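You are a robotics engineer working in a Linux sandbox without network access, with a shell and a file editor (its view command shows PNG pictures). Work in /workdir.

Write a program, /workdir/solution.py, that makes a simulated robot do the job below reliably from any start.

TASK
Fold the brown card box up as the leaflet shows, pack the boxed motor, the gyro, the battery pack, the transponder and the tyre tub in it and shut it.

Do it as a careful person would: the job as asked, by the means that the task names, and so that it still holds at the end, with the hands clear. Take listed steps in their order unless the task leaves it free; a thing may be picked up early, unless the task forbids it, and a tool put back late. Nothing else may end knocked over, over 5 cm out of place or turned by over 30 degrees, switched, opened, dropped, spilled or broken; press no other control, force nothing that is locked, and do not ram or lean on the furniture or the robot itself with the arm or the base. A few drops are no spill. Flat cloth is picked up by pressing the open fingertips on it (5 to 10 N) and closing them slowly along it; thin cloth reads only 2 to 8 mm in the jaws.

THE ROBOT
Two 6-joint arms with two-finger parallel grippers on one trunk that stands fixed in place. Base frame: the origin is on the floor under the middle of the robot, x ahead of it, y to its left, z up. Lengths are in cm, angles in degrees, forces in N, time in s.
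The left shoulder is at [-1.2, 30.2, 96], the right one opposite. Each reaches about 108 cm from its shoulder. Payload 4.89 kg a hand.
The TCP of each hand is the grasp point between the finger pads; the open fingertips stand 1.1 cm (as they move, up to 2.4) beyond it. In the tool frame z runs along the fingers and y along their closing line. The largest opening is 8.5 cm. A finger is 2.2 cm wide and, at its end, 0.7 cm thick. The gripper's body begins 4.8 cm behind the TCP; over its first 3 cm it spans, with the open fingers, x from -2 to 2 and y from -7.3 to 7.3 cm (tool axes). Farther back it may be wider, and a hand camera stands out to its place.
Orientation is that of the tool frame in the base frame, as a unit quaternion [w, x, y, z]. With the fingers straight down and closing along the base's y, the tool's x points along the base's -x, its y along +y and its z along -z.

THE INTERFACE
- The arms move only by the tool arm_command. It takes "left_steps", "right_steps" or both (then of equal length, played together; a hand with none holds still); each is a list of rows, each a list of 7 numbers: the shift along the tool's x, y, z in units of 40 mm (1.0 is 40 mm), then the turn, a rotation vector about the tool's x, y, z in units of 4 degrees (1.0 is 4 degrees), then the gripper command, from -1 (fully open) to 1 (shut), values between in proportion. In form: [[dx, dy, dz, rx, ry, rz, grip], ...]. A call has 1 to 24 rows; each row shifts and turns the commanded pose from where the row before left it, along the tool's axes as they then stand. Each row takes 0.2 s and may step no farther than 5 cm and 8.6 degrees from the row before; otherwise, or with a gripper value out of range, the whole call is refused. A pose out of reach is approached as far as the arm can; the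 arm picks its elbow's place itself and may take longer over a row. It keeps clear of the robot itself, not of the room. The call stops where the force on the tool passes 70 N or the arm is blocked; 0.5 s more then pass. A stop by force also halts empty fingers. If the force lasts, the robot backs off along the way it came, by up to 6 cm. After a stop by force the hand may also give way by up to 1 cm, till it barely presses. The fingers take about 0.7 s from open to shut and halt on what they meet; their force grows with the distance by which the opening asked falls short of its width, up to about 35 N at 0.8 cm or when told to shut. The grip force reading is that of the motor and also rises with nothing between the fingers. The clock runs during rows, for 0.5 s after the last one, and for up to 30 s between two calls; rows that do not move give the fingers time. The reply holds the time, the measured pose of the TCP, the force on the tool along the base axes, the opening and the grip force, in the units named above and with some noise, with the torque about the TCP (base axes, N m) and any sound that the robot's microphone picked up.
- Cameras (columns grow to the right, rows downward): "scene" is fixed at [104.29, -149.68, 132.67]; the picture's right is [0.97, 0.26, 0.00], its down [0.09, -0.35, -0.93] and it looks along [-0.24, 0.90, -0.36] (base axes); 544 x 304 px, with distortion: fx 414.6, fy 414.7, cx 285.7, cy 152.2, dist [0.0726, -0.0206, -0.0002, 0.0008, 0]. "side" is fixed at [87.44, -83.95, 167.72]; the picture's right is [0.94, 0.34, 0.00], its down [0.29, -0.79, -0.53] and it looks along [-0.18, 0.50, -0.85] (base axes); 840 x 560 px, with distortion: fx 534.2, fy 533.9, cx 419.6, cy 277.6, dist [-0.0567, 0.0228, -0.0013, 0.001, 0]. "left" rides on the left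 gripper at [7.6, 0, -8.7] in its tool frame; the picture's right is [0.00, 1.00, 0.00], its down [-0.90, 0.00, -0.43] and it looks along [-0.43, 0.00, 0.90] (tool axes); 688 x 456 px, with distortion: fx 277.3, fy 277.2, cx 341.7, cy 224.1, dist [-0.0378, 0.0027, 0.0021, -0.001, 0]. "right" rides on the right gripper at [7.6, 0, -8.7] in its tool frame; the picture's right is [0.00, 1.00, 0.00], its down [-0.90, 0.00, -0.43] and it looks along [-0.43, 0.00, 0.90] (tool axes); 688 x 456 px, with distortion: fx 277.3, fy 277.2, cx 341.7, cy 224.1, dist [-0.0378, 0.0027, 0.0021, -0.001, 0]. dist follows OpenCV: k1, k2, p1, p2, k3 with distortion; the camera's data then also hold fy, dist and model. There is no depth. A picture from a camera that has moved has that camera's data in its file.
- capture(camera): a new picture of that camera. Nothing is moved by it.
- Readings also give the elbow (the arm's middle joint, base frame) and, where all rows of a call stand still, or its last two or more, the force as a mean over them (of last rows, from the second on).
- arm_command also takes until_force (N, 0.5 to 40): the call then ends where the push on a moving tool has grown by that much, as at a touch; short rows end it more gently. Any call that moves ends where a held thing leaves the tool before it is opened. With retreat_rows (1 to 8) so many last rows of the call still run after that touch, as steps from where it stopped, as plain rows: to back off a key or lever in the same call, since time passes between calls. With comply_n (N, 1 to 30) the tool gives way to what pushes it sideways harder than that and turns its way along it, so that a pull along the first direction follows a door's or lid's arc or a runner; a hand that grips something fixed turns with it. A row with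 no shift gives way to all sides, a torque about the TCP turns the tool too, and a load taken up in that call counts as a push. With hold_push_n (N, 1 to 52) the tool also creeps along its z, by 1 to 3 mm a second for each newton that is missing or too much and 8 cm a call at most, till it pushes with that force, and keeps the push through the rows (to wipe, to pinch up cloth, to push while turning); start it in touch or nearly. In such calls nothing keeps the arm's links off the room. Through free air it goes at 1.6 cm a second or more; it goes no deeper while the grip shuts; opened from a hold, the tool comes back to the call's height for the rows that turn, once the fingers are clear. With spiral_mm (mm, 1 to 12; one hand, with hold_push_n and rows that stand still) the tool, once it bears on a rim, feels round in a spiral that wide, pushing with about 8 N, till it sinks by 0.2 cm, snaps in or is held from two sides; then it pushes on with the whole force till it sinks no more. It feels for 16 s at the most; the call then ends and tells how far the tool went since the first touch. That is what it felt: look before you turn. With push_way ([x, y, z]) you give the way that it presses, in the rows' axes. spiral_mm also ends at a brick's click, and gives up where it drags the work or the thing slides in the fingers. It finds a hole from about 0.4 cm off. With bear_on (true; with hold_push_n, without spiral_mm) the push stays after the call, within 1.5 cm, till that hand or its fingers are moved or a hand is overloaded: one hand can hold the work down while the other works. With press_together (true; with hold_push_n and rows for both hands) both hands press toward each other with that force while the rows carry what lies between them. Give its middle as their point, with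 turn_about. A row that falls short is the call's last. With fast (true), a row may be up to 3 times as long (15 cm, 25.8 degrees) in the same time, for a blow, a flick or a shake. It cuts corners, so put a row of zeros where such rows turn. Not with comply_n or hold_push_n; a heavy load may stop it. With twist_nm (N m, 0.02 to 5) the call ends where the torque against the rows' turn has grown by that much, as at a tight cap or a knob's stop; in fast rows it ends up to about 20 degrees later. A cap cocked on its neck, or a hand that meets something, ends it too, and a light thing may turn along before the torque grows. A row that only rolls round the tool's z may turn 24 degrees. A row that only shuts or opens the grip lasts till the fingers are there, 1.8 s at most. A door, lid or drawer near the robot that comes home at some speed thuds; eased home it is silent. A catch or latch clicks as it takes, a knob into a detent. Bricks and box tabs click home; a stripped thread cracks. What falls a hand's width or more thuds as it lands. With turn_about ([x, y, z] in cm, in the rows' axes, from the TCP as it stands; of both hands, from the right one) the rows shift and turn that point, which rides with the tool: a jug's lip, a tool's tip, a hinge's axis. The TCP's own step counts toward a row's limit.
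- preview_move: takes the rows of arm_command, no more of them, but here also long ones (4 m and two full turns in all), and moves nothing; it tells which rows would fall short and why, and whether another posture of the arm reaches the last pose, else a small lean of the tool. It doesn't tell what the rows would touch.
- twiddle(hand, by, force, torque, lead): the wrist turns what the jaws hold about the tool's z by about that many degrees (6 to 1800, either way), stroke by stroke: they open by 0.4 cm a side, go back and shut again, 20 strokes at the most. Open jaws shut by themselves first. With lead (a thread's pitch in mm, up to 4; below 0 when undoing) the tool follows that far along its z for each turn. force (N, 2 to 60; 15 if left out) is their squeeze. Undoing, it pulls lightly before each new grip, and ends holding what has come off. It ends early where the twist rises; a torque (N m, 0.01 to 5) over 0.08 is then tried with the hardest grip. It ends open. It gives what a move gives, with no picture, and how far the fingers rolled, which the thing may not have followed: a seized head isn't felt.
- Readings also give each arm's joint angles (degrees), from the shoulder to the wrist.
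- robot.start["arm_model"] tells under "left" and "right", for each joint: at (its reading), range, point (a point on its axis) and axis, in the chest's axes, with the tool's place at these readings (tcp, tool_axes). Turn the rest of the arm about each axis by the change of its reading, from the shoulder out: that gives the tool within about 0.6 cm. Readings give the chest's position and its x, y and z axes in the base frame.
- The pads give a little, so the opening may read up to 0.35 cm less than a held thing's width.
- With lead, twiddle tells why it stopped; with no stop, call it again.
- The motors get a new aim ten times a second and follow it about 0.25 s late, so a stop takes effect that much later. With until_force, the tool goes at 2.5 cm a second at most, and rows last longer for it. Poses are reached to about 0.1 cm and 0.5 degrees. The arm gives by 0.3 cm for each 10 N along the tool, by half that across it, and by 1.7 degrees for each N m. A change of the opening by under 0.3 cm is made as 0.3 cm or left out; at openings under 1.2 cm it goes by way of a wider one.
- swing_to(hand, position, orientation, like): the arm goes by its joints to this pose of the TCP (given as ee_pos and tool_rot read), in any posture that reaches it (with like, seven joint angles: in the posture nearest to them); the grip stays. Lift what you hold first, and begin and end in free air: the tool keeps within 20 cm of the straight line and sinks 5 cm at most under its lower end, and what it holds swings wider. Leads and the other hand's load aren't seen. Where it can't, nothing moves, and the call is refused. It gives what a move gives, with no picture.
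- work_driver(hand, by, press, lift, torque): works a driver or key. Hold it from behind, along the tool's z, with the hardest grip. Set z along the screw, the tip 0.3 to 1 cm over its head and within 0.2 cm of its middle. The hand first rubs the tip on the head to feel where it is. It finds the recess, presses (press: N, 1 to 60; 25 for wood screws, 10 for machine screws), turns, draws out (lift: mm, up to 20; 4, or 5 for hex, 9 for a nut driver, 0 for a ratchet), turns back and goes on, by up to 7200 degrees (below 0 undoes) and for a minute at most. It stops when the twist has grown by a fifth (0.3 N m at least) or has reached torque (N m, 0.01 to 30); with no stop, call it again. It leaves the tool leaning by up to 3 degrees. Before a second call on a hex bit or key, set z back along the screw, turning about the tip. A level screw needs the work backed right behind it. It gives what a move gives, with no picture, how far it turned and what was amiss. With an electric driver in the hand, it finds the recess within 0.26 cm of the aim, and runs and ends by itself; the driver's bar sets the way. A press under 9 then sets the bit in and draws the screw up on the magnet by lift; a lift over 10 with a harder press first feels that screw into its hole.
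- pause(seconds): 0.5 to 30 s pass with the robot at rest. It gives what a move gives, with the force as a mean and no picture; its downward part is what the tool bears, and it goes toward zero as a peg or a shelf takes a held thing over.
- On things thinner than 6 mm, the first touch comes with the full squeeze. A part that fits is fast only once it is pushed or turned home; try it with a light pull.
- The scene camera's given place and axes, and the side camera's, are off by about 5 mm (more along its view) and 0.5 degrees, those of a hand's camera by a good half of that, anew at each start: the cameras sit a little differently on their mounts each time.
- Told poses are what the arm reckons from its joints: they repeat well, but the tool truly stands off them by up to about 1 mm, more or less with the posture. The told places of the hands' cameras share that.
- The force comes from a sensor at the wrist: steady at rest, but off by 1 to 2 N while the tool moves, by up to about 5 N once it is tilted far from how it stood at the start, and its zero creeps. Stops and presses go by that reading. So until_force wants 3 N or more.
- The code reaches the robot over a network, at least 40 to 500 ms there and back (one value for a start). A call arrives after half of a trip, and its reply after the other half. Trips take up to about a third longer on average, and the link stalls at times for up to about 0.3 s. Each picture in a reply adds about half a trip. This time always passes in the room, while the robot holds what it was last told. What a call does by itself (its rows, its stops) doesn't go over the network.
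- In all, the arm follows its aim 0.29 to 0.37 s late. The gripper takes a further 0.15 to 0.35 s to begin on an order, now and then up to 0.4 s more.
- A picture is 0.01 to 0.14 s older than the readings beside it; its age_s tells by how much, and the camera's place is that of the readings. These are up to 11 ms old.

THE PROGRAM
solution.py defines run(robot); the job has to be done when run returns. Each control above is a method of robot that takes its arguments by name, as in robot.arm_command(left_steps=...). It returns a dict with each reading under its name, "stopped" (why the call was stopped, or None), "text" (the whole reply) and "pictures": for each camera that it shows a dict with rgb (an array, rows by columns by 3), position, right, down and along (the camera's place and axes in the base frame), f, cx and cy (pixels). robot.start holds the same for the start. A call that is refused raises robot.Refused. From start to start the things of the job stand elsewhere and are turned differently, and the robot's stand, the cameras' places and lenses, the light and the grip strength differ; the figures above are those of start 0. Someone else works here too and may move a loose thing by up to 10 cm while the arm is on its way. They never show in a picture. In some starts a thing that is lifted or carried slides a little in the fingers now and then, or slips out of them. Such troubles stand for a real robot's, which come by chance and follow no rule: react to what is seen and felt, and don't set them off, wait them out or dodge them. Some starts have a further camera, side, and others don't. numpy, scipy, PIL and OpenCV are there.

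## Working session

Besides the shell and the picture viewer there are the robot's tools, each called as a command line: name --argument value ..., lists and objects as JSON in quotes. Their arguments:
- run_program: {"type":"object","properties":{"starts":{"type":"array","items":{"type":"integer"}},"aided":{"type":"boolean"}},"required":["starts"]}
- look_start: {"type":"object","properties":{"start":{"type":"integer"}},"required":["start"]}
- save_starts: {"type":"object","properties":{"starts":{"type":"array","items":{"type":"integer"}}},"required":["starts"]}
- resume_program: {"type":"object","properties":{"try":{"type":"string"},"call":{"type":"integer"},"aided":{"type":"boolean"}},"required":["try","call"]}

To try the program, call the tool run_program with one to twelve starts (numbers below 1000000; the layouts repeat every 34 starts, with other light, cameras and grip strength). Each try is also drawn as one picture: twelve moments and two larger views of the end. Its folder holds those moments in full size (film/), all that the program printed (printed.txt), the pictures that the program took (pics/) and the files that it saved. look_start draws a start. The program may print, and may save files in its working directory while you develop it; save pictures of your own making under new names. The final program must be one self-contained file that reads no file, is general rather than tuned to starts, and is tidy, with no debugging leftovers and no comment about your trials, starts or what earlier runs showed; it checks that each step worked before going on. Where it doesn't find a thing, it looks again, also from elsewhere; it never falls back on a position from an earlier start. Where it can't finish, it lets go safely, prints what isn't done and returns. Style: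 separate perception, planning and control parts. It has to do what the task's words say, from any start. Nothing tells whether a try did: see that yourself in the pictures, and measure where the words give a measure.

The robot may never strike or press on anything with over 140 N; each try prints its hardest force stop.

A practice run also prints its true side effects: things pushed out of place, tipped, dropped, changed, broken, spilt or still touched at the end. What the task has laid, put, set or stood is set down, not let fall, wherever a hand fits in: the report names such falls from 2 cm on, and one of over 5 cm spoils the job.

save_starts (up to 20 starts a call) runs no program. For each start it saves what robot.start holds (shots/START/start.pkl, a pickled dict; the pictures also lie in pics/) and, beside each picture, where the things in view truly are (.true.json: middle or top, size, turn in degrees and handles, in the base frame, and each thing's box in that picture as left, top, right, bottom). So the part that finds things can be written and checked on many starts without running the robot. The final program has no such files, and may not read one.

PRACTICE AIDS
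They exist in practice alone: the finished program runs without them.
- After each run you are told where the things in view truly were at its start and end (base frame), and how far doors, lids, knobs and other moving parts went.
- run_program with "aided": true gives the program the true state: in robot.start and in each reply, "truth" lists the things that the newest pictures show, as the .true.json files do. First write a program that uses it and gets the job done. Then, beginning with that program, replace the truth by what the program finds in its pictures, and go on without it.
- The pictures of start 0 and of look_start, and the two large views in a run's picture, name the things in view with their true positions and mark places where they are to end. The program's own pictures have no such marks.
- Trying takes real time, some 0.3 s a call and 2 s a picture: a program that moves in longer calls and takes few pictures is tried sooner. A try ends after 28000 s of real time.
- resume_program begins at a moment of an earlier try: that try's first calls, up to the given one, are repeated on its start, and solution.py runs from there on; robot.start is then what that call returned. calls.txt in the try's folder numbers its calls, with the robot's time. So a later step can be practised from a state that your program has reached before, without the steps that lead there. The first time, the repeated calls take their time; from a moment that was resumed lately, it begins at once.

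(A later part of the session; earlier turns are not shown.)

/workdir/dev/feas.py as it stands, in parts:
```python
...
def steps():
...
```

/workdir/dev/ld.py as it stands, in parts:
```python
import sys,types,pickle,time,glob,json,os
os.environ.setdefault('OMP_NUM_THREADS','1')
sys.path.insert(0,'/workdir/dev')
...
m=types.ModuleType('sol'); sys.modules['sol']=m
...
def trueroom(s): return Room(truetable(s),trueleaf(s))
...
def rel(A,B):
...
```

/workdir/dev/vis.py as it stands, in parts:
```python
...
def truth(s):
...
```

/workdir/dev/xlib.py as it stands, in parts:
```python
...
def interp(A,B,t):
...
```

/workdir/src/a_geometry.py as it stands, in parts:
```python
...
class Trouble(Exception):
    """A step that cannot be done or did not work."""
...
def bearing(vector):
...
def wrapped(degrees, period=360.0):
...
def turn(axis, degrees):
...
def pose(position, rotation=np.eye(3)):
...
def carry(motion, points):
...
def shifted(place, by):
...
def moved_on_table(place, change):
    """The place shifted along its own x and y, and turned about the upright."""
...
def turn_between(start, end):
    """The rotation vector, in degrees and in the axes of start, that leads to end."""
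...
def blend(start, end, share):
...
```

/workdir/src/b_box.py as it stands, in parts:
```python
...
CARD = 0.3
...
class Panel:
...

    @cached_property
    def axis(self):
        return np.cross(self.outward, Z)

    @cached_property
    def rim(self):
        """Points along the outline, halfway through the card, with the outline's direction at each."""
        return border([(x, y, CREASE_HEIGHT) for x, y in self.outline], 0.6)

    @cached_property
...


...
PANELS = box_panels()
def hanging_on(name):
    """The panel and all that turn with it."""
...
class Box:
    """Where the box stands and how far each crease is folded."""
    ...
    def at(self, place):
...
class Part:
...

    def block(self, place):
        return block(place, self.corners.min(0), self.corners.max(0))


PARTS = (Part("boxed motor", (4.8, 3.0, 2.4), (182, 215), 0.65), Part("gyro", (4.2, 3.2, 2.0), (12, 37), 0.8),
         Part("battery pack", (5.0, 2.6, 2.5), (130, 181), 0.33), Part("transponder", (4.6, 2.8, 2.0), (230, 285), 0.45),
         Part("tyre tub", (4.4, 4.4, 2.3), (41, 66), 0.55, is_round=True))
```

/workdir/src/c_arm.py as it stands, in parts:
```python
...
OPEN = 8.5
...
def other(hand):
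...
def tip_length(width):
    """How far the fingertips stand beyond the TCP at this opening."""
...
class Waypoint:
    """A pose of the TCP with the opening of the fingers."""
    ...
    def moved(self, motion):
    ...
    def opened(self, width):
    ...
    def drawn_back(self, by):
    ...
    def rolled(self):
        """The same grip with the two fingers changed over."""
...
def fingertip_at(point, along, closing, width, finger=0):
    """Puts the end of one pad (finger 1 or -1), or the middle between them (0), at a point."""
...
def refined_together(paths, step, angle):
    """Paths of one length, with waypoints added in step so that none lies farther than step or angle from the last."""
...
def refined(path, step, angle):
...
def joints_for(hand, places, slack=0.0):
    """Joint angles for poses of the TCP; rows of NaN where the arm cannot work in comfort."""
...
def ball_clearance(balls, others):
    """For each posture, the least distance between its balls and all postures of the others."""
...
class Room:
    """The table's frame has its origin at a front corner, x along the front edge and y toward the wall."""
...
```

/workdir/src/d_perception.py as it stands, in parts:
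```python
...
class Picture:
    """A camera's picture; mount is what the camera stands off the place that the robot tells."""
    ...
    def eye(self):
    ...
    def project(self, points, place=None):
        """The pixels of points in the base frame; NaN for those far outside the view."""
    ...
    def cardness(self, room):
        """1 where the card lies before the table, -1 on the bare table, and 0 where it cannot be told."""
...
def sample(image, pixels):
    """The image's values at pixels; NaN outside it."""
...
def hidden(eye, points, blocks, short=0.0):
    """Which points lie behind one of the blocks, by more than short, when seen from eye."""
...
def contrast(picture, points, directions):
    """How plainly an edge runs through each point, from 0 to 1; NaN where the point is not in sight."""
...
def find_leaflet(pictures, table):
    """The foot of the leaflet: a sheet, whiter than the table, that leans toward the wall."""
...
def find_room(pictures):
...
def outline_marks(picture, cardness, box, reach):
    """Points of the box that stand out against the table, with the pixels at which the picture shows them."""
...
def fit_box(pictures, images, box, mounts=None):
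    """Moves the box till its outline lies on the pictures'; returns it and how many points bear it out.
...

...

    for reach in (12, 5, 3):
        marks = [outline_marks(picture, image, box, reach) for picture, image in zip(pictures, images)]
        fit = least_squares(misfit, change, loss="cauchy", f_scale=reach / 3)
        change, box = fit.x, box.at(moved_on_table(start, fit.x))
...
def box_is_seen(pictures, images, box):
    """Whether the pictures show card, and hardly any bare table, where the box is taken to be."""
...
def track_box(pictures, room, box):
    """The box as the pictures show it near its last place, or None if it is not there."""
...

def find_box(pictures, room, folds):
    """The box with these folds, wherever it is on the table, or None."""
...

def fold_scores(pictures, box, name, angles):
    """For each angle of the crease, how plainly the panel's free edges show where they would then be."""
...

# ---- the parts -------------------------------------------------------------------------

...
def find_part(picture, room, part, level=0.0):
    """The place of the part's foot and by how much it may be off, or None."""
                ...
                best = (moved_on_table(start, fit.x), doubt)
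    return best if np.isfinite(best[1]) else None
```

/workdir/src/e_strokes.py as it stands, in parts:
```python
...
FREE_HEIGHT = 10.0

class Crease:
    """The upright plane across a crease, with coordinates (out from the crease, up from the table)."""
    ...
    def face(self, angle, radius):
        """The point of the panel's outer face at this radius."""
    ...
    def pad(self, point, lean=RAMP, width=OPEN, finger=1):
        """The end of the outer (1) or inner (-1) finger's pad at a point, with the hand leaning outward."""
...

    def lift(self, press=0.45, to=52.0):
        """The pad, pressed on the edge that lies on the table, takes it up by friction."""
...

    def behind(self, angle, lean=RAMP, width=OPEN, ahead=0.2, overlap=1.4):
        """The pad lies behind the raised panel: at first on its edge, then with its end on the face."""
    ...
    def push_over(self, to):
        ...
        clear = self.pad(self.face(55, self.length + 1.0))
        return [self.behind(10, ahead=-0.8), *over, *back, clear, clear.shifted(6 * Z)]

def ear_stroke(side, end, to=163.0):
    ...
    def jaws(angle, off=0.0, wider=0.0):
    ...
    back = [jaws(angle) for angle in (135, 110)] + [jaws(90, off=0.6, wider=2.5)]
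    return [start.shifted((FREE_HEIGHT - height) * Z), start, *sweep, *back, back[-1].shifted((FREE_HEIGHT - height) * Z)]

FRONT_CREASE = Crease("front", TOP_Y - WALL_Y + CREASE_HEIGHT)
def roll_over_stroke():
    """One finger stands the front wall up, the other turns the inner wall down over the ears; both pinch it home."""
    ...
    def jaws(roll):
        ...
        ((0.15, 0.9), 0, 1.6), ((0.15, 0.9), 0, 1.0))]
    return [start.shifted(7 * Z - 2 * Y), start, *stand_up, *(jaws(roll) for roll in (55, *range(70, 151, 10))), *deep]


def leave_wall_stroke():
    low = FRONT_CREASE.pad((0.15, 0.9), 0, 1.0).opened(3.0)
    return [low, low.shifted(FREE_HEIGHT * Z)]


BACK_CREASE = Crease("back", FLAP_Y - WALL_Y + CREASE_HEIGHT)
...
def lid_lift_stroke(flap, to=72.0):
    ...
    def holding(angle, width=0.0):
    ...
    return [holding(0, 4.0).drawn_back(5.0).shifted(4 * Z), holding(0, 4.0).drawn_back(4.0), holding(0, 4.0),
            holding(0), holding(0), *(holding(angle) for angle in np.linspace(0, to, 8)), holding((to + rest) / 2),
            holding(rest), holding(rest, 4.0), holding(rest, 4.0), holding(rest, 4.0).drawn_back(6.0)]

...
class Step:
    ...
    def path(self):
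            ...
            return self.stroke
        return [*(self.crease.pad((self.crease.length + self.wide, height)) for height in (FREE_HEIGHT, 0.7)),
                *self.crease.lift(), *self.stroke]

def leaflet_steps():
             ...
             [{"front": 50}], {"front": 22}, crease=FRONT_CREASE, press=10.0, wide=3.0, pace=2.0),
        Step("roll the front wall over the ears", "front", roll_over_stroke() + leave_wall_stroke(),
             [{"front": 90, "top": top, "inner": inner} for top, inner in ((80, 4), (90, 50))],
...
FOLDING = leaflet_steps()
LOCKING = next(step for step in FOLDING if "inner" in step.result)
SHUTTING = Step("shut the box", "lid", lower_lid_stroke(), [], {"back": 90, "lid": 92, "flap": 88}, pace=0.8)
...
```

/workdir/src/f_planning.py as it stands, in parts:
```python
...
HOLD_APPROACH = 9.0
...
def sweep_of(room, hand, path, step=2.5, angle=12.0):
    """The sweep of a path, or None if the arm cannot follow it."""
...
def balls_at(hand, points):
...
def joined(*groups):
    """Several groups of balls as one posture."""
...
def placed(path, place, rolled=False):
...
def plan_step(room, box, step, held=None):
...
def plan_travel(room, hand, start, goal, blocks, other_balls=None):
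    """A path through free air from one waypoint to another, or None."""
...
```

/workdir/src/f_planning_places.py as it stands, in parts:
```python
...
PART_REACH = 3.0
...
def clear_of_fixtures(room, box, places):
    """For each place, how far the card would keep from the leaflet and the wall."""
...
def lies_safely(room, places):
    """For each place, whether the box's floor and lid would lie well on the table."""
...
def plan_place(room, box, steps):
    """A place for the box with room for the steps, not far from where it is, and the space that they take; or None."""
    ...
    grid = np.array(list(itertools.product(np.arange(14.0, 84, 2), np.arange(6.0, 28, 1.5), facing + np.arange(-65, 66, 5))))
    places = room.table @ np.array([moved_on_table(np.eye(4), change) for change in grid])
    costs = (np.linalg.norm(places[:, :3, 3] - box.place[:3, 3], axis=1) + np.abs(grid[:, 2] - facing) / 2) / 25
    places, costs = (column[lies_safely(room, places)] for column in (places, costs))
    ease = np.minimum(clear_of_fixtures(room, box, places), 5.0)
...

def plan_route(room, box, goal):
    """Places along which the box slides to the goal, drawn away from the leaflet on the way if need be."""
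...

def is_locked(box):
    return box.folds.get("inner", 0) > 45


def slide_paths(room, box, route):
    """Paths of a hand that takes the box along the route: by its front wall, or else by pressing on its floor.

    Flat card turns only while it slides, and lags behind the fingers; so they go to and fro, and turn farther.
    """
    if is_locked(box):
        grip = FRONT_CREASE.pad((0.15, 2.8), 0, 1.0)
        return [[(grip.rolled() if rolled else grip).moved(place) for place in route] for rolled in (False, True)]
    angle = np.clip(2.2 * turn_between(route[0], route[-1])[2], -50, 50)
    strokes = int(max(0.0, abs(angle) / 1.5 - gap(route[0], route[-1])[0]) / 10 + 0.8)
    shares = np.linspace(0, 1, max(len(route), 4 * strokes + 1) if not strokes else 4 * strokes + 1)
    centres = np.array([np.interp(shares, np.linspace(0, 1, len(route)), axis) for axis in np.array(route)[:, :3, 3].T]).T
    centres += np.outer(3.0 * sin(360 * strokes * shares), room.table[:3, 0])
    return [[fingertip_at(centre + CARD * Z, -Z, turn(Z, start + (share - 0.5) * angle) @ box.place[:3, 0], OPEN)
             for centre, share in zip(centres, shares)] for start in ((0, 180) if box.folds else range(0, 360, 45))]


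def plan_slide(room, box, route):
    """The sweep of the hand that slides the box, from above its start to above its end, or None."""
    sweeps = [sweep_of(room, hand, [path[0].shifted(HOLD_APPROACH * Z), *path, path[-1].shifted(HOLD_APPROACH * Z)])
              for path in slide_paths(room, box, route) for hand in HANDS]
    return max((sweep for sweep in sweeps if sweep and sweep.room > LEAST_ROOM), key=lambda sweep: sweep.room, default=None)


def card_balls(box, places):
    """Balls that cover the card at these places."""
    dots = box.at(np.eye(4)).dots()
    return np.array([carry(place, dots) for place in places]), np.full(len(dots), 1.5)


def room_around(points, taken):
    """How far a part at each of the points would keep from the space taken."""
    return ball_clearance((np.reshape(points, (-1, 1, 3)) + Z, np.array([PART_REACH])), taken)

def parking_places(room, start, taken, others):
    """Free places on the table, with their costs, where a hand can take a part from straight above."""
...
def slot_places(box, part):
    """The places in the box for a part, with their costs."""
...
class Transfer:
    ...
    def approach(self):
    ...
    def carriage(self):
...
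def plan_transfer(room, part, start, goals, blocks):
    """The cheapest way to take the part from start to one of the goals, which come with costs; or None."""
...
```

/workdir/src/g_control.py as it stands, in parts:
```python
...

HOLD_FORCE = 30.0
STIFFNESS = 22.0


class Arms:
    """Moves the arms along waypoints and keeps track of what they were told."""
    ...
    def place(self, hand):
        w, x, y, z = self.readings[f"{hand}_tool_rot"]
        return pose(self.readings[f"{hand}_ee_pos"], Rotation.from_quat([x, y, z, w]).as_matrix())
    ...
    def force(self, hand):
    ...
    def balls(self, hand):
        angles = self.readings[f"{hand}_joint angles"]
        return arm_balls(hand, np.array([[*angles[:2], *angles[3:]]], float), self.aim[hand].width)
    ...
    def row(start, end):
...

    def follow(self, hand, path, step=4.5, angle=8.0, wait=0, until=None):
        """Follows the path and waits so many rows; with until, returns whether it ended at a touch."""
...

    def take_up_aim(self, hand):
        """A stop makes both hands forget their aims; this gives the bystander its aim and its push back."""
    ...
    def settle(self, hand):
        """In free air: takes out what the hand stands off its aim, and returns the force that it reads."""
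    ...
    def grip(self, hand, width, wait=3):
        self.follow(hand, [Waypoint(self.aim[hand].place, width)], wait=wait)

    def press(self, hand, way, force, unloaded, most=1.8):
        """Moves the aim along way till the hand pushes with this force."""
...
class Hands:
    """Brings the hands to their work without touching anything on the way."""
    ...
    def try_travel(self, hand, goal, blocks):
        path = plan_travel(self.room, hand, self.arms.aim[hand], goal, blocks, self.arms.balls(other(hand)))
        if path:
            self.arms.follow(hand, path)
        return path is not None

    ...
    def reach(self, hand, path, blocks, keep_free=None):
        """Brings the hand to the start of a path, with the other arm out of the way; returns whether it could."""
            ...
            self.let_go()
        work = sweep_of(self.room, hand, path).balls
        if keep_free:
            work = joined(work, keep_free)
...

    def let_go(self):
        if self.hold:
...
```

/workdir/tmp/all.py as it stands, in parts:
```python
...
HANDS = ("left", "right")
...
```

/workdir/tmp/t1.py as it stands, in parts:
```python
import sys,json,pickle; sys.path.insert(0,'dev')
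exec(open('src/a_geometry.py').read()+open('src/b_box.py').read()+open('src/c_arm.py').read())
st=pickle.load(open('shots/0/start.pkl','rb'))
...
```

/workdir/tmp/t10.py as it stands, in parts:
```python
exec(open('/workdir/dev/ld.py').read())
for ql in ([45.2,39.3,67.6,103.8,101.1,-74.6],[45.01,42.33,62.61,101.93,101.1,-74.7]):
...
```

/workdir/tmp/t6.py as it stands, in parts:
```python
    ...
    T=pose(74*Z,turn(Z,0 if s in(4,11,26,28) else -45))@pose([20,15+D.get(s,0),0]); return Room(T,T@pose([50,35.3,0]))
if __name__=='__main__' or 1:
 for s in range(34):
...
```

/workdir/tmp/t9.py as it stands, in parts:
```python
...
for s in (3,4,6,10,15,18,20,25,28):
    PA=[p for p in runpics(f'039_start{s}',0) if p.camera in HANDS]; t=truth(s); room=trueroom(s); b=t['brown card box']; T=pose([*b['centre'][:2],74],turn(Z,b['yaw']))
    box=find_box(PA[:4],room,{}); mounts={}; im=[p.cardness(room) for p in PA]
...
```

```bash
cd /workdir; rm -f .gitignore; cat > dev/sub.py <<'P'
def sub(f,*pairs):
    f='/workdir/src/'+f; s=open(f).read()
    for a,b in zip(pairs[::2],pairs[1::2]):
        assert s.count(a)==1,(f,a,s.count(a)); s=s.replace(a,b)
    open(f,'w').write(s)
def between(f,a,b,new):
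    f='/workdir/src/'+f; s=open(f).read(); i=s.index(a); j=s.index(b,i+1) if b else len(s)
    open(f,'w').write(s[:i]+new+s[j:])
P
python - <<'P'
exec(open('/workdir/dev/sub.py').read())
between('f_planning_places.py','def plan_route','def plan_slide','''def is_locked(box):
    return box.folds.get("inner", 0) > 45


def finger_turn(start, end):
    """Card that is slid by pressing on it lags behind the fingers, so they turn farther than it should."""
    return np.clip(2.2 * turn_between(start, end)[2], -50, 50)


def plan_route(room, box, goal):
    """Places along which the box slides to the goal, drawn away from the leaflet on the way if need be.

    Card that is slid by pressing on it turns only while it moves, so it goes to and fro if the way is short.
    """
    along, back = room.table[:3, :2].T
    missing = abs(finger_turn(box.place, goal)) / 1.5 - gap(box.place, goal)[0]
    strokes = 0 if is_locked(box) else int(max(0.0, missing) / 10 + 0.8)
    shares = np.linspace(0, 1, 4 * max(strokes, 2) + 1)
    sway = np.copysign(3.0, (goal - box.place)[:3, 3] @ along) * sin(360 * strokes * shares)
    routes = [np.array([shifted(blend(box.place, goal, share), aside * along - detour * sin(180 * share ** 0.6) * back)
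                        for share, aside in zip(shares, sway)]) for detour in (0, 3, 6)]
    return max(routes, key=lambda route: min(clear_of_fixtures(room, box, route[1:]).min(), 1.0)
               - 9 * (not lies_safely(room, route[1:]).all()))


def slide_paths(box, route):
    """Paths of a hand that takes the box along the route: by its front wall, or else by pressing on its floor."""
    if is_locked(box):
        grip = FRONT_CREASE.pad((0.15, 2.8), 0, 1.0).opened(3.0)
        return [[(grip.rolled() if rolled else grip).moved(place) for place in route] for rolled in (False, True)]
    angles = np.linspace(-0.5, 0.5, len(route)) * finger_turn(route[0], route[-1])
    return [[fingertip_at(place[:3, 3] + CARD * Z, -Z, turn(Z, start + angle) @ box.place[:3, 0], OPEN)
             for place, angle in zip(route, angles)] for start in range(0, 360, 180 if box.folds else 45)]


''')
sub('f_planning_places.py','slide_paths(room, box, route) for','slide_paths(box, route) for',
'''    places = room.table @ np.array([moved_on_table(np.eye(4), change) for change in grid])
    costs = (np.linalg.norm(places[:, :3, 3] - box.place[:3, 3], axis=1) + np.abs(grid[:, 2] - facing) / 2) / 25
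''','''    places = np.array([box.place, *(moved_on_table(room.table, change) for change in grid)])
    costs = np.r_[-1.0, (np.linalg.norm(places[1:, :3, 3] - box.place[:3, 3], axis=1) + np.abs(grid[:, 2] - facing) / 2) / 25]
''',
'''    return ball_clearance((np.reshape(points, (-1, 1, 3)) + Z, np.array([PART_REACH])), taken)''',
'''    points, (centres, radii) = np.reshape(points, (-1, 1, 3)) + Z, joined(taken)
    low = centres[0, :, 2] - radii < points[..., 2].max() + 8
    return ball_clearance((points, np.array([PART_REACH])), (centres[:, low], radii[low]))''')
sub('e_strokes.py','''class Crease:''','''def dwell(point):
    """The hand stays at the point till the fingers and the card have followed."""
    return [point] * 4


class Crease:''',
'*over, *back, clear,','*over, *dwell(over[-1]), *back, clear,',
'start, *sweep, *back,','start, *sweep, *dwell(sweep[-1]), *back,',
'''    return [start.shifted(7 * Z - 2 * Y), start, *stand_up, *(jaws(roll) for roll in (55, *range(70, 151, 10))), *deep]''',
'''    return [start.shifted(7 * Z - 2 * Y), start, *stand_up, *(jaws(roll) for roll in (55, *range(70, 151, 10))),
            *itertools.chain(*map(dwell, deep)), *dwell(deep[-1].opened(0.0))]''',
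'return [low, low.shifted(FREE_HEIGHT * Z)]','return [*dwell(low), low.shifted(FREE_HEIGHT * Z)]',
'holding(0), holding(0), *(','*dwell(holding(0)), *(','holding(rest, 4.0), holding(rest, 4.0), holding','*dwell(holding(rest, 4.0)), holding',
'roll_over_stroke() + leave_wall_stroke(),','roll_over_stroke(),',
'''def leave_wall_stroke():
    low = FRONT_CREASE.pad((0.15, 0.9), 0, 1.0).opened(3.0)
    return [*dwell(low), low.shifted(FREE_HEIGHT * Z)]

''','')
between('g_control.py','    def follow(self','    def take_up_aim','''    def move(self, paths, step=4.5, angle=8.0, wait=0, until=None):
        """The hands follow their paths in step, then wait so many rows; with until, returns whether they met something."""
        options = {"until_force": until} if until else {}
        paths = {hand: [*path, *path[-1:] * wait] for hand, path in paths.items()}
        while all(paths.values()):
            paths = dict(zip(paths, refined_together([[self.aim[hand], *path] for hand, path in paths.items()], step, angle)))
            rows = {f"{hand}_steps": [self.row(*leg) for leg in zip(path, path[1:MOST_ROWS + 1])] for hand, path in paths.items()}
            reply = self.robot.arm_command(**rows, **options)
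            self.readings.update(reply)
            stopped, short = reply["stopped"] or "", "out of reach" in reply["text"]
            last = min([len(*list(rows.values())[:1]), *map(int, re.findall(r"row (\\d+)", stopped)[:1])])
            for hand, path in paths.items():
                self.aim[hand] = Waypoint(self.place(hand), path[last].width) if stopped or short else path[last]
            if stopped and len(paths) == 1:
                self.take_up_aim(other(*paths))
            if until and stopped and "left the tool" not in stopped:
                return True
            if short or (stopped and "left the tool" not in stopped):
                raise Trouble(stopped or "a pose was out of reach")
            paths = {hand: path[last + (not stopped):] for hand, path in paths.items()}
        return False

    def follow(self, hand, path, **options):
        return self.move({hand: path}, **options)

''')
sub('g_control.py','HOLD_FORCE = 30.0\n','MOST_ROWS = 24\nHOLD_FORCE, SLIDE_FORCE = 30.0, 15.0\n',
'[Waypoint(self.aim[hand].place, width)]','[self.aim[hand].opened(width)]',
'''        path = plan_travel(self.room, hand, self.arms.aim[hand], goal, blocks, self.arms.balls(other(hand)))
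        if path:
            self.arms.follow(hand, path)
''','''        self.arms.aim[hand] = Waypoint(self.arms.place(hand), self.arms.aim[hand].width)
        path = plan_travel(self.room, hand, self.arms.aim[hand], goal, blocks, self.arms.balls(other(hand)))
        if path:
            self.arms.follow(hand, path, wait=2)
''',
'''        work = sweep_of(self.room, hand, path).balls
''','''        work = balls_at(hand, refined(path, 2.5, 12))
''')
between('g_control.py','    def let_go',None,'''    def bring(self, hand, path, blocks):
        if not self.reach(hand, path, blocks):
            raise Trouble(f"the {hand} arm has no free way")

    def bear_down(self, hand, point, force):
        """Comes down from above the point and presses on it."""
        self.arms.follow(hand, [point.shifted(0.8 * Z)], step=2.5, wait=2)
        unloaded = self.arms.settle(hand)
        self.arms.follow(hand, [point.shifted(-0.6 * force / STIFFNESS * Z)], step=0.4, wait=3)
        if not self.arms.press(hand, -Z, force, unloaded):
            raise Trouble(f"the {hand} hand does not bear on the card")

    def holds(self, hand, point):
        return self.hold is not None and self.hold[0] == hand and max(gap(self.hold[1].place, point.place)) < 0.1

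    def take_hold(self, hand, point):
        self.hold = (hand, point)
        self.bear_down(hand, point, HOLD_FORCE)

    def let_go(self):
        if self.hold:
            (hand, point), self.hold = self.hold, None
            self.arms.follow(hand, [point.shifted(0.5 * Z)], step=0.5)
            self.arms.follow(hand, [point.shifted(HOLD_APPROACH * Z)], step=2.5)

    def lift_edge(self, hand, crease, place, rolled, press):
        """Feels for the flat panel's edge and lifts it; returns the box's place as the edge was felt."""
        def go(points, **options):
            self.arms.follow(hand, placed(points, place, rolled), **options)

        def pushed():
            return np.dot(self.arms.force(hand) - unloaded, outward)

        outward, edge = place[:3, :3] @ crease.outward, crease.pad((crease.length, 0))
        inside = self.room.inside(carry(place, crease.origin + crease.length * crease.outward))
        height = np.interp(inside, (-1.3, -0.9, 0.9, 1.3), (-0.2, 0.1, 0.1, -0.04))
        go([crease.pad((crease.length + 0.8, 0.7))], step=2.5, wait=2)
        unloaded = self.arms.settle(hand)
        go([crease.pad((crease.length + 0.5, height))], step=0.3, wait=3)
        height += max(0.0, (self.arms.force(hand) - unloaded)[2] - 2) / 30
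        go([crease.pad((crease.length - 0.1, height))], step=0.15, wait=3)
        if not self.arms.press(hand, -outward, press, unloaded, most=1.0):
            raise Trouble("the finger does not meet the card's edge")
        felt = np.dot((self.arms.aim[hand].place - edge.moved(place).place)[:3, 3], outward) + pushed() / STIFFNESS
        place = shifted(place, felt * outward)
        rise, leave = crease.lift(press / STIFFNESS)
        go(rise, step=0.3, wait=2)
        lifted = pushed() > 0.35 * press
        go(leave, step=1.0)
        if not lifted:
            raise Trouble("the edge slipped off the finger")
        return place

    def take_part(self, transfer):
        hand, arms = transfer.hand, self.arms
        if arms.follow(hand, transfer.approach(), step=1.0, wait=1, until=7):
            raise Trouble(f"the fingers met something beside the {transfer.part.name}")
        arms.grip(hand, 0.0, wait=4)
        if not NARROWEST_PART < arms.width(hand) < transfer.grasp.width + 0.8:
            raise Trouble(f"the fingers did not close on the {transfer.part.name}")

    def carry_part(self, hand, path):
        self.arms.follow(hand, [point.opened(0.0) for point in path], step=2.0, angle=6, wait=2)
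        if self.arms.width(hand) < NARROWEST_PART:
            raise Trouble("the part slipped out of the fingers")

    def set_down(self, hand, point):
        """Lowers the part till it stands and lets go, unless it meets something well above the point."""
        arms, point = self.arms, point.opened(0.0)
        if not arms.follow(hand, [point.shifted(0.9 * Z)], step=1.0, wait=2, until=6):
            arms.follow(hand, [point.shifted(-0.7 * Z)], step=0.15, wait=1, until=4)
        if (arms.place(hand) - point.place)[2, 3] > 1.4:
            raise Trouble("the part's place is not free")
        arms.grip(hand, arms.width(hand) + 1.1)
        arms.follow(hand, [arms.aim[hand].shifted(HOLD_APPROACH * Z)], step=1.5, wait=2)

    def withdraw(self):
        """Lets go of the card, and lifts both hands clear of the table."""
        for hand in sorted(HANDS, key=lambda hand: bool(self.hold) and hand == self.hold[0]):
            if self.hold and hand == self.hold[0]:
                self.let_go()
                continue
            width = self.arms.width(hand)
            if width > self.arms.aim[hand].width + 0.15:
                self.arms.grip(hand, min(OPEN, width + 1.5))
            start = self.arms.aim[hand]
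            rise = self.room.top + 1.5 * FREE_HEIGHT - start.place[2, 3]
            for by in (rise, rise / 2) if rise > 0 else ():
                path = [start.drawn_back(min(by, 2.0)), start.drawn_back(min(by, 2.0)).shifted(by * Z)]
                sweep = sweep_of(self.room, hand, path)
                if sweep and sweep.room > 0:
                    self.arms.follow(hand, path, step=1.5)
                    break
''')
sub('g_control.py','STIFFNESS = 22.0\n','STIFFNESS = 23.0\nNARROWEST_PART = 1.4\n')
between('e_strokes.py','    def lift(self','    def behind','''    def lift(self, bite=0.4, to=52.0):
        """The pad, pressed on the edge that lies on the table, takes it up by friction; then it leaves the edge."""
        angles = np.linspace(0, to, 9)[1:]
        return ([self.pad(self.face(angle, self.length - depth)) for angle, depth in zip(angles, [bite] + [0.5] * 7)],
                [self.pad(self.face(angle, self.length + 0.9)) for angle in (to - 10, to / 2)])

''')
sub('e_strokes.py','*self.crease.lift(), *self.stroke]','*itertools.chain(*self.crease.lift()), *self.stroke]',
'''        return [*(self.crease.pad((self.crease.length + self.wide, height)) for height in (FREE_HEIGHT, 0.7)),''',
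'''        return [*(self.crease.pad((self.crease.length + self.wide, height)) for height in (FREE_HEIGHT, 0.7)),''')
sub('g_control.py','''        go([crease.pad((crease.length + 0.8, 0.7))], step=2.5, wait=2)
''','''        go([crease.pad((crease.length + 0.8, 0.7))], step=1.0, wait=2)
''')
# perception
sub('d_perception.py','''    for reach in (12, 5, 3):
        marks = [outline_marks(picture, image, box, reach) for picture, image in zip(pictures, images)]
        fit = least_squares(misfit, change, loss="cauchy", f_scale=reach / 3)''','''    for reach in (24, 12, 5, 3):
        marks = [outline_marks(picture, image, box, reach) for picture, image in zip(pictures, images)]
        fit = least_squares(misfit, change, loss="cauchy", f_scale=reach / 3)''')
between('d_perception.py','def fold_scores','# ---- the parts','''def fold_scores(pictures, room, box, name, angles):
    """For each angle of the crease, how well the pictures bear out the panel and all that hangs on it."""
    moving, scores = hanging_on(name), np.zeros(len(angles))
    images = [picture.cardness(room) for picture in pictures]
    for index, angle in enumerate(angles):
        folded = box.folded({name: angle})
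        motions, blocks = folded.motions(), folded.blocks()
        edges = np.concatenate([carry(motions[each], PANELS[each].free_rim[0]) for each in moving])
        along = np.concatenate([PANELS[each].free_rim[1] @ motions[each][:3, :3].T for each in moving])
        dots = np.concatenate([carry(motions[each], PANELS[each].dots) for each in moving])
        for picture, image in zip(pictures, images):
            plain = np.where(hidden(picture.eye, edges, blocks, 0.8), np.nan, contrast(picture, edges, along))
            bare = sample(image, picture.project(dots)) < -0.5
            scores[index] += np.nansum(plain - 0.45) / len(edges) - bare.mean()
    return scores


def fold_angle(pictures, room, box, name):
    """The angle at which the pictures show the panel folded."""
    angles = np.arange(-30.0 if "ear" in name else 0.0, 112, 2)
    return angles[fold_scores(pictures, room, box, name, angles).argmax()]


''')
sub('b_box.py','''    @cached_property
    def dots(self):
        """Points spread''','''    @cached_property
    def free_rim(self):
        points, directions = self.rim
        free = (points - self.hinge) @ self.outward > 0.6
        return points[free], directions[free]

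    @cached_property
    def dots(self):
        """Points spread''')
P
cat > src/h_job.py <<'P'
# ======================================================================================
# The job
# ======================================================================================

TRIES = 5
WIDE_VIEWS = [(25, 22), (72, 22)]
CLOSE_VIEWS = [(86, 32), (14, 32), (86, 12), (14, 12), (50, 14)]


class Job:
    """Keeps what is known of the box and the parts, and takes the steps one by one."""

    def __init__(self, robot):
        self.arms = Arms(robot)
        self.first_pictures = [Picture(camera, shot) for camera, shot in robot.start["pictures"].items() if camera != "side"]
        self.hands = Hands(self.arms, find_room(self.first_pictures))
        self.mounts = {}
        self.box = None
        self.loose, self.packed = {}, {}
        self.steps = [*FOLDING, SHUTTING]

    @property
    def room(self):
        return self.hands.room

    def about(self, without=None):
        """The blocks that the box and the parts take up."""
        places = {**self.loose, **{part: self.box.place @ place for part, place in self.packed.items()}}
        return (self.box.blocks() if self.box else []) + [part.block(place) for part, place in places.items() if part != without]

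    def left_undone(self):
        titles = [step.title for step in self.steps]
        return titles[:-1] + [f"pack the {part.name}" for part in PARTS if part not in self.packed] + titles[-1:]

    def do_all(self):
        self.persist(self.settle_in)
        while self.steps[0] is not SHUTTING:
            self.persist(self.fold)
        self.persist(lambda: self.make_room(self.steps))
        for _ in range(3 * len(PARTS)):
            if self.loose:
                self.persist(self.pack_next)
        if self.loose:
            raise Trouble("the parts do not go into the box")
        self.persist(self.shut)

    def persist(self, action):
        """Does the action; after a mishap, draws back, looks the table over and tries again."""
        for attempt in range(TRIES):
            try:
                if attempt or self.box is None:
                    self.survey()
                return action()
            except Trouble as trouble:
                print(f"Mishap: {trouble}.")
                self.hands.withdraw()
        raise Trouble(f"no success in {TRIES} tries")

    # ---- looking -----------------------------------------------------------------------

    def look(self, camera):
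        return Picture(camera, self.arms.look(camera), self.mounts.get(camera, np.eye(4)))

    def view(self, target, distance, **options):
        """A list with a picture of the target from about this distance; empty if no camera gets there."""
        blocks = self.about() + [block(self.room.table, (0, 0, 0), (Room.LENGTH, Room.DEPTH, 3))]
        hand = self.hands.go_to_view(target, distance, blocks, **options)
        return [self.look(hand)] if hand else []

    def view_box(self, distance=40.0, **options):
        dots = self.box.dots()
        return self.view((dots.min(0) + dots.max(0)) / 2, distance, **options)

    def survey(self):
        """Looks the table over for the leaflet, the box and the loose parts, and looks closer while one is missing."""
        table, folds = self.room.table, self.box.folds if self.box else {}
        pictures = [picture for spot in WIDE_VIEWS for picture in self.view(carry(table, (*spot, 0)), 52, wide=table[:3, 0])]
        if self.box is None:
            self.hands.room = find_room(self.first_pictures + pictures)
        elif pictures:
            self.room.leaflet = find_leaflet(pictures, table)
        wanted, places, box = [part for part in PARTS if part not in self.packed], {}, None
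        for spot in [*CLOSE_VIEWS, None]:
            box = box or find_box(pictures, self.room, folds)
            if box and self.box is None:
                box, _ = calibrate([picture for picture in self.first_pictures if picture.camera in HANDS] + pictures,
                                   self.room, box, self.mounts)
            self.box = box or self.box
            places.update(find_parts(pictures, self.room, [part for part in wanted if part not in places]))
            self.loose.update(places)
            if box and len(places) == len(wanted):
                return
            if spot:
                pictures += self.view(carry(table, (*spot, 0)), 36)
        raise Trouble("cannot find " + ", ".join(["the box"] * (not box) + [part.name for part in wanted if part not in places]))

    def track(self, hand):
        """Takes up the box's place from this hand's picture; it has to be near where it was."""
        box = track_box([self.look(hand)], self.room, self.box)
        if box is None or max(np.divide(gap(box.place, self.box.place), (1.5, 4.0))) > 1:
            raise Trouble("the box is not where it was")
        self.box = box

    def check_fold(self, step, hand):
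        """Sees that the panel has come to rest where it should, with a second look if the first leaves doubt."""
        expected, pictures = self.box.folded(step.result), [self.look(hand)]
        for _ in range(2):
            angle = fold_angle(pictures, self.room, expected, step.panel)
            if abs(angle - step.result[step.panel]) < FOLD_TOLERANCE:
                self.box = expected
                return
            pictures += self.view_box(30.0)
        self.box = self.box.folded({step.panel: angle})
        raise Trouble(f"the {step.panel} stands at {angle:.0f} degrees")

    # ---- making room -------------------------------------------------------------------

    def settle_in(self):
        """Brings the blank to where it can be folded, and has each camera see it from two sides to learn its error."""
        self.make_room(self.steps)
        pictures = []
        for hand in HANDS:
            pictures += self.view_box(34.0, hands=[hand])
            pictures += self.view_box(34.0, hands=[hand], unlike=[self.arms.place(hand)])
        self.box, seen = calibrate(pictures, self.room, self.box, self.mounts)
        if not seen:
            raise Trouble("the box is not where it was")

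    def make_room(self, steps):
        """Slides the box to where the steps can be done, or as many as possible, and takes the parts out of the way."""
        plans = (plan_place(self.room, self.box, steps[:count]) for count in sorted({len(steps), max(1, len(steps) - 1), 1})[::-1])
        goal, taken = next(filter(None, plans), (None, None))
        if goal is None:
            raise Trouble(f"no place on the table leaves room to {steps[0].title}")
        for _ in range(6):
            if max(np.divide(gap(self.box.place, goal), (1.0, 2.5))) < 1:
                break
            route = plan_route(self.room, self.box, goal)
            slide = plan_slide(self.room, self.box, route)
            if slide is None:
                raise Trouble("no hand can slide the box")
            self.clear_away(joined(taken, slide.balls), card_balls(self.box, route))
            self.slide(slide)
        self.clear_away(taken, card_balls(self.box, [self.box.place]))

    def in_the_way(self, part, taken):
        return room_around(self.loose[part][:3, 3], taken)[0] < 0.3

    def clear_away(self, work, card):
        """Parks the parts that lie where the hands will work, or that the card would come up to."""
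        for part, place in list(self.loose.items()):
            now, nearest = (room_around(place[:3, 3], (card[0][:count], card[1]))[0] for count in (1, None))
            if self.in_the_way(part, work) or nearest < min(now - 0.7, 1.0):
                transfer = self.plan_parking(part, joined(work, card))
                if transfer is None:
                    raise Trouble(f"the {part.name} cannot be taken out of the way")
                self.move_part(transfer)

    def plan_parking(self, part, taken):
        start, others = self.loose[part], [place for each, place in self.loose.items() if each != part]
        return plan_transfer(self.room, part, start, parking_places(self.room, start, taken, others), self.about(without=part))

    def slide(self, slide):
        hand, (_, *path, above) = slide.hand, slide.path
        self.hands.bring(hand, slide.path, self.about())
        self.track(hand)
        if is_locked(self.box):
            self.arms.follow(hand, path[:1], step=1.5)
            self.arms.grip(hand, 0.0)
            self.arms.follow(hand, [point.opened(0.0) for point in path], step=1.0, angle=3, wait=2)
            self.arms.grip(hand, above.width)
        else:
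            self.hands.bear_down(hand, path[0], SLIDE_FORCE)
            depth = (self.arms.aim[hand].place - path[0].place)[2, 3]
            self.arms.follow(hand, [point.shifted(depth * Z) for point in path], step=1.5, angle=6, wait=2)
        self.arms.follow(hand, [above], step=2.5)
        self.box = self.box.at(shifted(self.box.place, (path[-1].place - path[0].place)[:3, 3]))
        box = find_box(self.view_box(), self.room, self.box.folds)
        if box is None:
            raise Trouble("the box is not seen after it was slid")
        self.box = box

    # ---- folding -----------------------------------------------------------------------

    def take_up(self, step):
        """Holds the card down, and brings the other hand to the start of the step's path."""
        team = plan_step(self.room, self.box, step, self.hands.hold)
        if team is None or any(self.in_the_way(part, team.balls) for part in self.loose):
            self.make_room(self.steps)
            team = plan_step(self.room, self.box, step)
        if team is None:
            raise Trouble(f"the hands have no room to {step.title}")
        holder, hold = other(team.hand), team.hold.moved(self.box.place)
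        if not self.hands.holds(holder, hold):
            self.hands.let_go()
            self.hands.bring(holder, [hold.shifted(HOLD_APPROACH * Z), hold], self.about())
            self.track(holder)
            self.hands.take_hold(holder, team.hold.moved(self.box.place))
        if not self.hands.try_travel(team.hand, placed(step.path, self.box.place, team.rolled)[0], self.about()):
            raise Trouble(f"the {team.hand} arm has no free way")
        self.track(team.hand)
        self.arms.follow(team.hand, placed(step.path, self.box.place, team.rolled)[:2], step=2.5, wait=2)
        self.arms.settle(team.hand)
        return team

    def fold(self):
        step = self.steps[0]
        team, arms = self.take_up(step), self.arms
        place, stroke = self.box.place, step.stroke if step.crease else step.stroke[2:]
        if step.crease and self.box.folds.get(step.panel, 0) < 10:
            place = self.hands.lift_edge(team.hand, step.crease, place, team.rolled, step.press)
        arms.follow(team.hand, placed(stroke, place, team.rolled), step=step.pace, angle=3, wait=2)
        if step is LOCKING:
            thickness = arms.width(team.hand)
            arms.grip(team.hand, 3.0)
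            arms.follow(team.hand, [arms.aim[team.hand].shifted(FREE_HEIGHT * Z)], step=2.5, wait=2)
            if not 0.6 < thickness < 1.25:
                raise Trouble("the front wall did not close up")
        self.check_fold(step, team.hand)
        self.steps.pop(0)

    # ---- packing and shutting ----------------------------------------------------------

    def move_part(self, transfer, into_box=False):
        """Takes a part from the table to the transfer's goal, or back if that turns out not to be free."""
        part, hand, hands = transfer.part, transfer.hand, self.hands
        hands.bring(hand, transfer.approach() + transfer.carriage(), self.about())
        seen = find_part(self.look(hand), self.room, part)
        start = seen and part.matched(seen[0], transfer.start)
        if not seen or max(np.divide(gap(start, transfer.start), (2.0, 20.0))) > 1:
            raise Trouble(f"the {part.name} is not where it was")
        transfer.start = self.loose[part] = start
        hands.take_part(transfer)
        *way, _ = transfer.carriage()
        hands.carry_part(hand, way)
        try:
            if into_box:
                slot = np.linalg.inv(self.box.place) @ transfer.goal
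                self.track(hand)
                transfer.goal = self.box.place @ slot
            *_, above, down = transfer.carriage()
            hands.carry_part(hand, [above])
            hands.set_down(hand, down)
        except Trouble:
            hands.carry_part(hand, way[:0:-1])
            hands.set_down(hand, way[0])
            raise
        self.loose[part] = transfer.goal
        seen = find_part(self.look(hand), self.room, part, transfer.goal[2, 3] - self.room.top)
        if not seen or gap(seen[0], transfer.goal)[0] > 1.8:
            raise Trouble(f"the {part.name} is not seen where it was put")
        self.loose[part] = seen[0]
        if into_box:
            self.packed[part] = np.linalg.inv(self.box.place) @ self.loose.pop(part)

    def pack_next(self):
        """Packs one more part, the round one last, or else brings one to where a hand can take it better."""
        parts = [part for part in self.loose if not part.is_round] or list(self.loose)
        parts.sort(key=lambda part: gap(self.loose[part], self.box.place)[0])
        for part in parts:
            transfer = plan_transfer(self.room, part, self.loose[part], slot_places(self.box, part), self.about(without=part))
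            if transfer:
                return self.move_part(transfer, into_box=True)
        for part in parts:
            transfer = self.plan_parking(part, card_balls(self.box, [self.box.place]))
            if transfer:
                return self.move_part(transfer)
        raise Trouble(f"no hand can take the {parts[0].name}")

    def shut(self):
        team = self.take_up(SHUTTING)
        self.arms.follow(team.hand, placed(SHUTTING.stroke[2:], self.box.place, team.rolled), step=SHUTTING.pace, angle=4, wait=2)
        self.hands.hold = None
        self.arms.move({hand: placed(path, self.box.place) for hand, path in team.together.items()}, step=0.35, angle=2, wait=8)
        self.check_fold(SHUTTING, team.hand)
        self.steps.pop(0)


def run(robot):
    job = Job(robot)
    try:
        job.do_all()
        job.hands.withdraw()
        print("The box is folded, packed and shut.")
    except (Trouble, robot.Refused) as trouble:
        print(f"Stopped: {trouble}. Not done: {'; '.join(job.left_undone())}.")
P
python - <<'P'
exec(open('/workdir/dev/sub.py').read())
sub('h_job.py','TRIES = 5\n','TRIES = 5\nFOLD_TOLERANCE = 16.0\n')
sub('d_perception.py','''def find_box(''','''def calibrate(pictures, room, box, mounts):
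    """Fits the box and the hand cameras' errors together; returns the box and whether the pictures bear it out."""
    images, fitted = [picture.cardness(room) for picture in pictures], {}
    box, support = fit_box(pictures, images, box, fitted)
    seen = support > 100 and box_is_seen(pictures, images, box)
    if seen:
        mounts.update(fitted)
    return box, seen


def find_box(''','''    return best if np.isfinite(best[1]) else None
''','''    return best if np.isfinite(best[1]) else None


def find_parts(pictures, room, parts):
    """The places of those parts that the pictures show, each from the picture that shows it best."""
    sightings = {part: list(filter(None, (find_part(picture, room, part) for picture in pictures))) for part in parts}
    return {part: min(seen, key=lambda sighting: sighting[1])[0] for part, seen in sightings.items() if seen}
''')
sub('b_box.py','''    def block(self, place):''','''    def matched(self, place, like):
        """The same place, turned as near to like as the part's symmetry allows."""
        angle = 0.0 if self.is_round else wrapped(bearing(place[:3, 0]) - bearing(like[:3, 0]), 180)
        return pose(place[:3, 3], turn(Z, angle) @ like[:3, :3])

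    def block(self, place):''')
P
cat > dev/fake.py <<'P'
import sys,pickle,time,os; os.environ.setdefault('OMP_NUM_THREADS','1'); os.environ.setdefault('OPENBLAS_NUM_THREADS','1')
exec(open('/workdir/dev/ld.py').read())
class Fake:
    class Refused(Exception): pass
    def __init__(s,start):
        s.start=pickle.load(open(f'/workdir/shots/{start}/start.pkl','rb')); s.t=0; s.calls=0; s.pics=0; s.room=trueroom(start); t=truth(start)
        s.T={h:pose(s.start[h+'_ee_pos'],Rotation.from_quat(np.roll(s.start[h+'_tool_rot'],-1)).as_matrix()) for h in HANDS}
        s.w={h:8.5 for h in HANDS}; P=lambda n:pose([*t[n]['centre'][:2],74],turn(Z,t[n]['yaw']))
        s.box=P('brown card box'); s.parts={p:P(p.name) for p in PARTS}; s.held={}; s.extra={h:np.zeros(3) for h in HANDS}; s.thick=0; s.sliding=None; s.log=[]
    def tip(s,h): return carry(s.T[h],tip_length(s.w[h])*Z)
    def rep(s,stopped=None):
        r=dict(stopped=stopped,text='',clock=s.t)
        for h,T in s.T.items():
            q=joints_for(h,[T],slack=12)[0]; assert not np.isnan(q).any(),(h,T)
            r.update({h+'_ee_pos':T[:3,3].copy(),h+'_tool_rot':np.roll(Rotation.from_matrix(T[:3,:3]).as_quat(),1),h+'_width':s.held[h][2] if h in s.held else s.w[h],
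              h+'_force':[0,0,0],h+'_joint angles':[*q[:2],0,*q[2:]],h+'_grasp_force':0})
        return r
    def arm_command(s,left_steps=None,right_steps=None,until_force=None,**kw):
        s.calls+=1
        for h,rows in(('left',left_steps),('right',right_steps)):
            if not rows: continue
            assert len(rows)<=24
            for r in rows:
                r=np.array(r); assert np.linalg.norm(r[:3])*4<=5 and np.linalg.norm(r[3:6])*4<=8.6,r
                s.T[h]=s.T[h]@pose(r[:3]*4,Rotation.from_rotvec(np.radians(r[3:6]*4)).as_matrix()); s.w[h]=(1-r[6])*4.25
                if h in s.held and s.w[h]>.5:
                    p,M,_=s.held.pop(h)
                    if p: Q=s.T[h]@M; s.parts[p]=pose([*Q[:2,3],74],turn(Z,bearing(Q[:3,0])))
                elif h not in s.held and s.w[h]<.1:
                    for p,Q in s.parts.items():
                        if np.linalg.norm(s.tip(h)-Q[:3,3]-Z)<1.8: s.held[h]=(p,np.linalg.inv(s.T[h])@Q,3.)
                    b=carry(np.linalg.inv(s.box),s.tip(h))
                    if np.linalg.norm(b[:2]-(0,-7))<.6 and b[2]<3.2: s.held[h]=(None,None,.93)
            n=len(rows)
        s.t+=.2*n+.8
        return s.rep()
    def capture(s,camera): s.pics+=1; return dict(text='',pictures={camera:None})
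def fake_run(start,verbose=False):
    f=Fake(start); saved=dict(m.__dict__); J=m.Job; H=m.Hands; keep=(J.slide,J.move_part,J.take_up,H.lift_edge,m.Arms.press); log=f.log
    class Pic:
        def __init__(s,c,*a): s.camera=c
    m.Picture=Pic; m.find_room=lambda p:f.room; m.find_leaflet=lambda *a:f.room.leaflet
    m.find_box=lambda p,r,folds:Box(f.box,folds) if p else None; m.track_box=lambda p,r,b:b.at(f.box); m.calibrate=lambda p,r,b,mo:(log.append(f'cal{len(p)}') or b,True)
    m.find_part=lambda p,r,part,l=0:(shifted(f.parts[part],l*Z),.1); m.fold_angle=lambda p,r,b,n:b.folds[n]
    H.lift_edge=lambda s,h,c,place,r,p:place; m.Arms.press=lambda *a,**k:True
    def slide(s,sl):
        a,b=sl.path[1].place,sl.path[-2].place; M=b@np.linalg.inv(a); old=f.box
        new=M@f.box if is_locked(s.box) else pose(f.box[:3,3]+.74*(b-a)[:3,3],turn(Z,.38*bearing(M[:3,0]))@f.box[:3,:3])
        def fb(p,r,folds): f.box=new; return Box(new,folds) if p else None
        m.find_box=fb; keep[0](s,sl); r=rel(f.room.table,new); log.append(f'S{sl.hand[0]}{r[0]:.0f},{r[1]:.0f},{wrapped(r[2]-90):.0f}')
    def move_part(s,t,into_box=False):
        r=rel(f.room.table,t.goal); lean=np.degrees(np.arccos(-t.grasp.place[2,2]))
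        log.append(f"{t.part.name[:3]}{t.hand[0].upper()}{lean:.0f}h{t.height:.0f}"+('' if into_box else f'>{r[0]:.0f},{r[1]:.0f}')); keep[1](s,t,into_box)
    def take_up(s,st):
        t=keep[2](s,st); log.append(t.hand[0]+'%.0f'%(np.degrees(np.arccos(min(1,-t.hold.place[2,2])))/10)); return t
    J.slide,J.move_part,J.take_up=slide,move_part,take_up
    m.print=lambda t:log.append('['+t[:90]+']') if 'folded, p' not in t else log.append('OK')
    t=time.time()
    try: m.run(f)
    finally:
        J.slide,J.move_part,J.take_up,H.lift_edge,m.Arms.press=keep; m.__dict__.update(saved)
        print(start,' '.join(log),f'| sim {f.t:.0f} calls {f.calls} pics {f.pics} cpu {time.time()-t:.0f}',flush=True)
if __name__=='__main__':
    for a in eval(sys.argv[1]): fake_run(a)
P
python dev/fake.py "[0]"
```

```text
0 cal4 Sr60,15,-4 Sr60,14,-4 cal4 r3 r3 r3 r3 r3 r4 r3 r3 r3 l3 r4 l4 [Mishap: no place on the table leaves room to raise the lid.] [Mishap: no place on the table leaves room to raise the lid.] [Mishap: no place on the table leaves room to raise the lid.] [Mishap: no place on the table leaves room to raise the lid.] [Mishap: no place on the table leaves room to raise the lid.] [Stopped: no success in 5 tries. Not done: raise the lid; pack the boxed motor; pack the gy] | sim 560 calls 183 pics 51 cpu 111
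```

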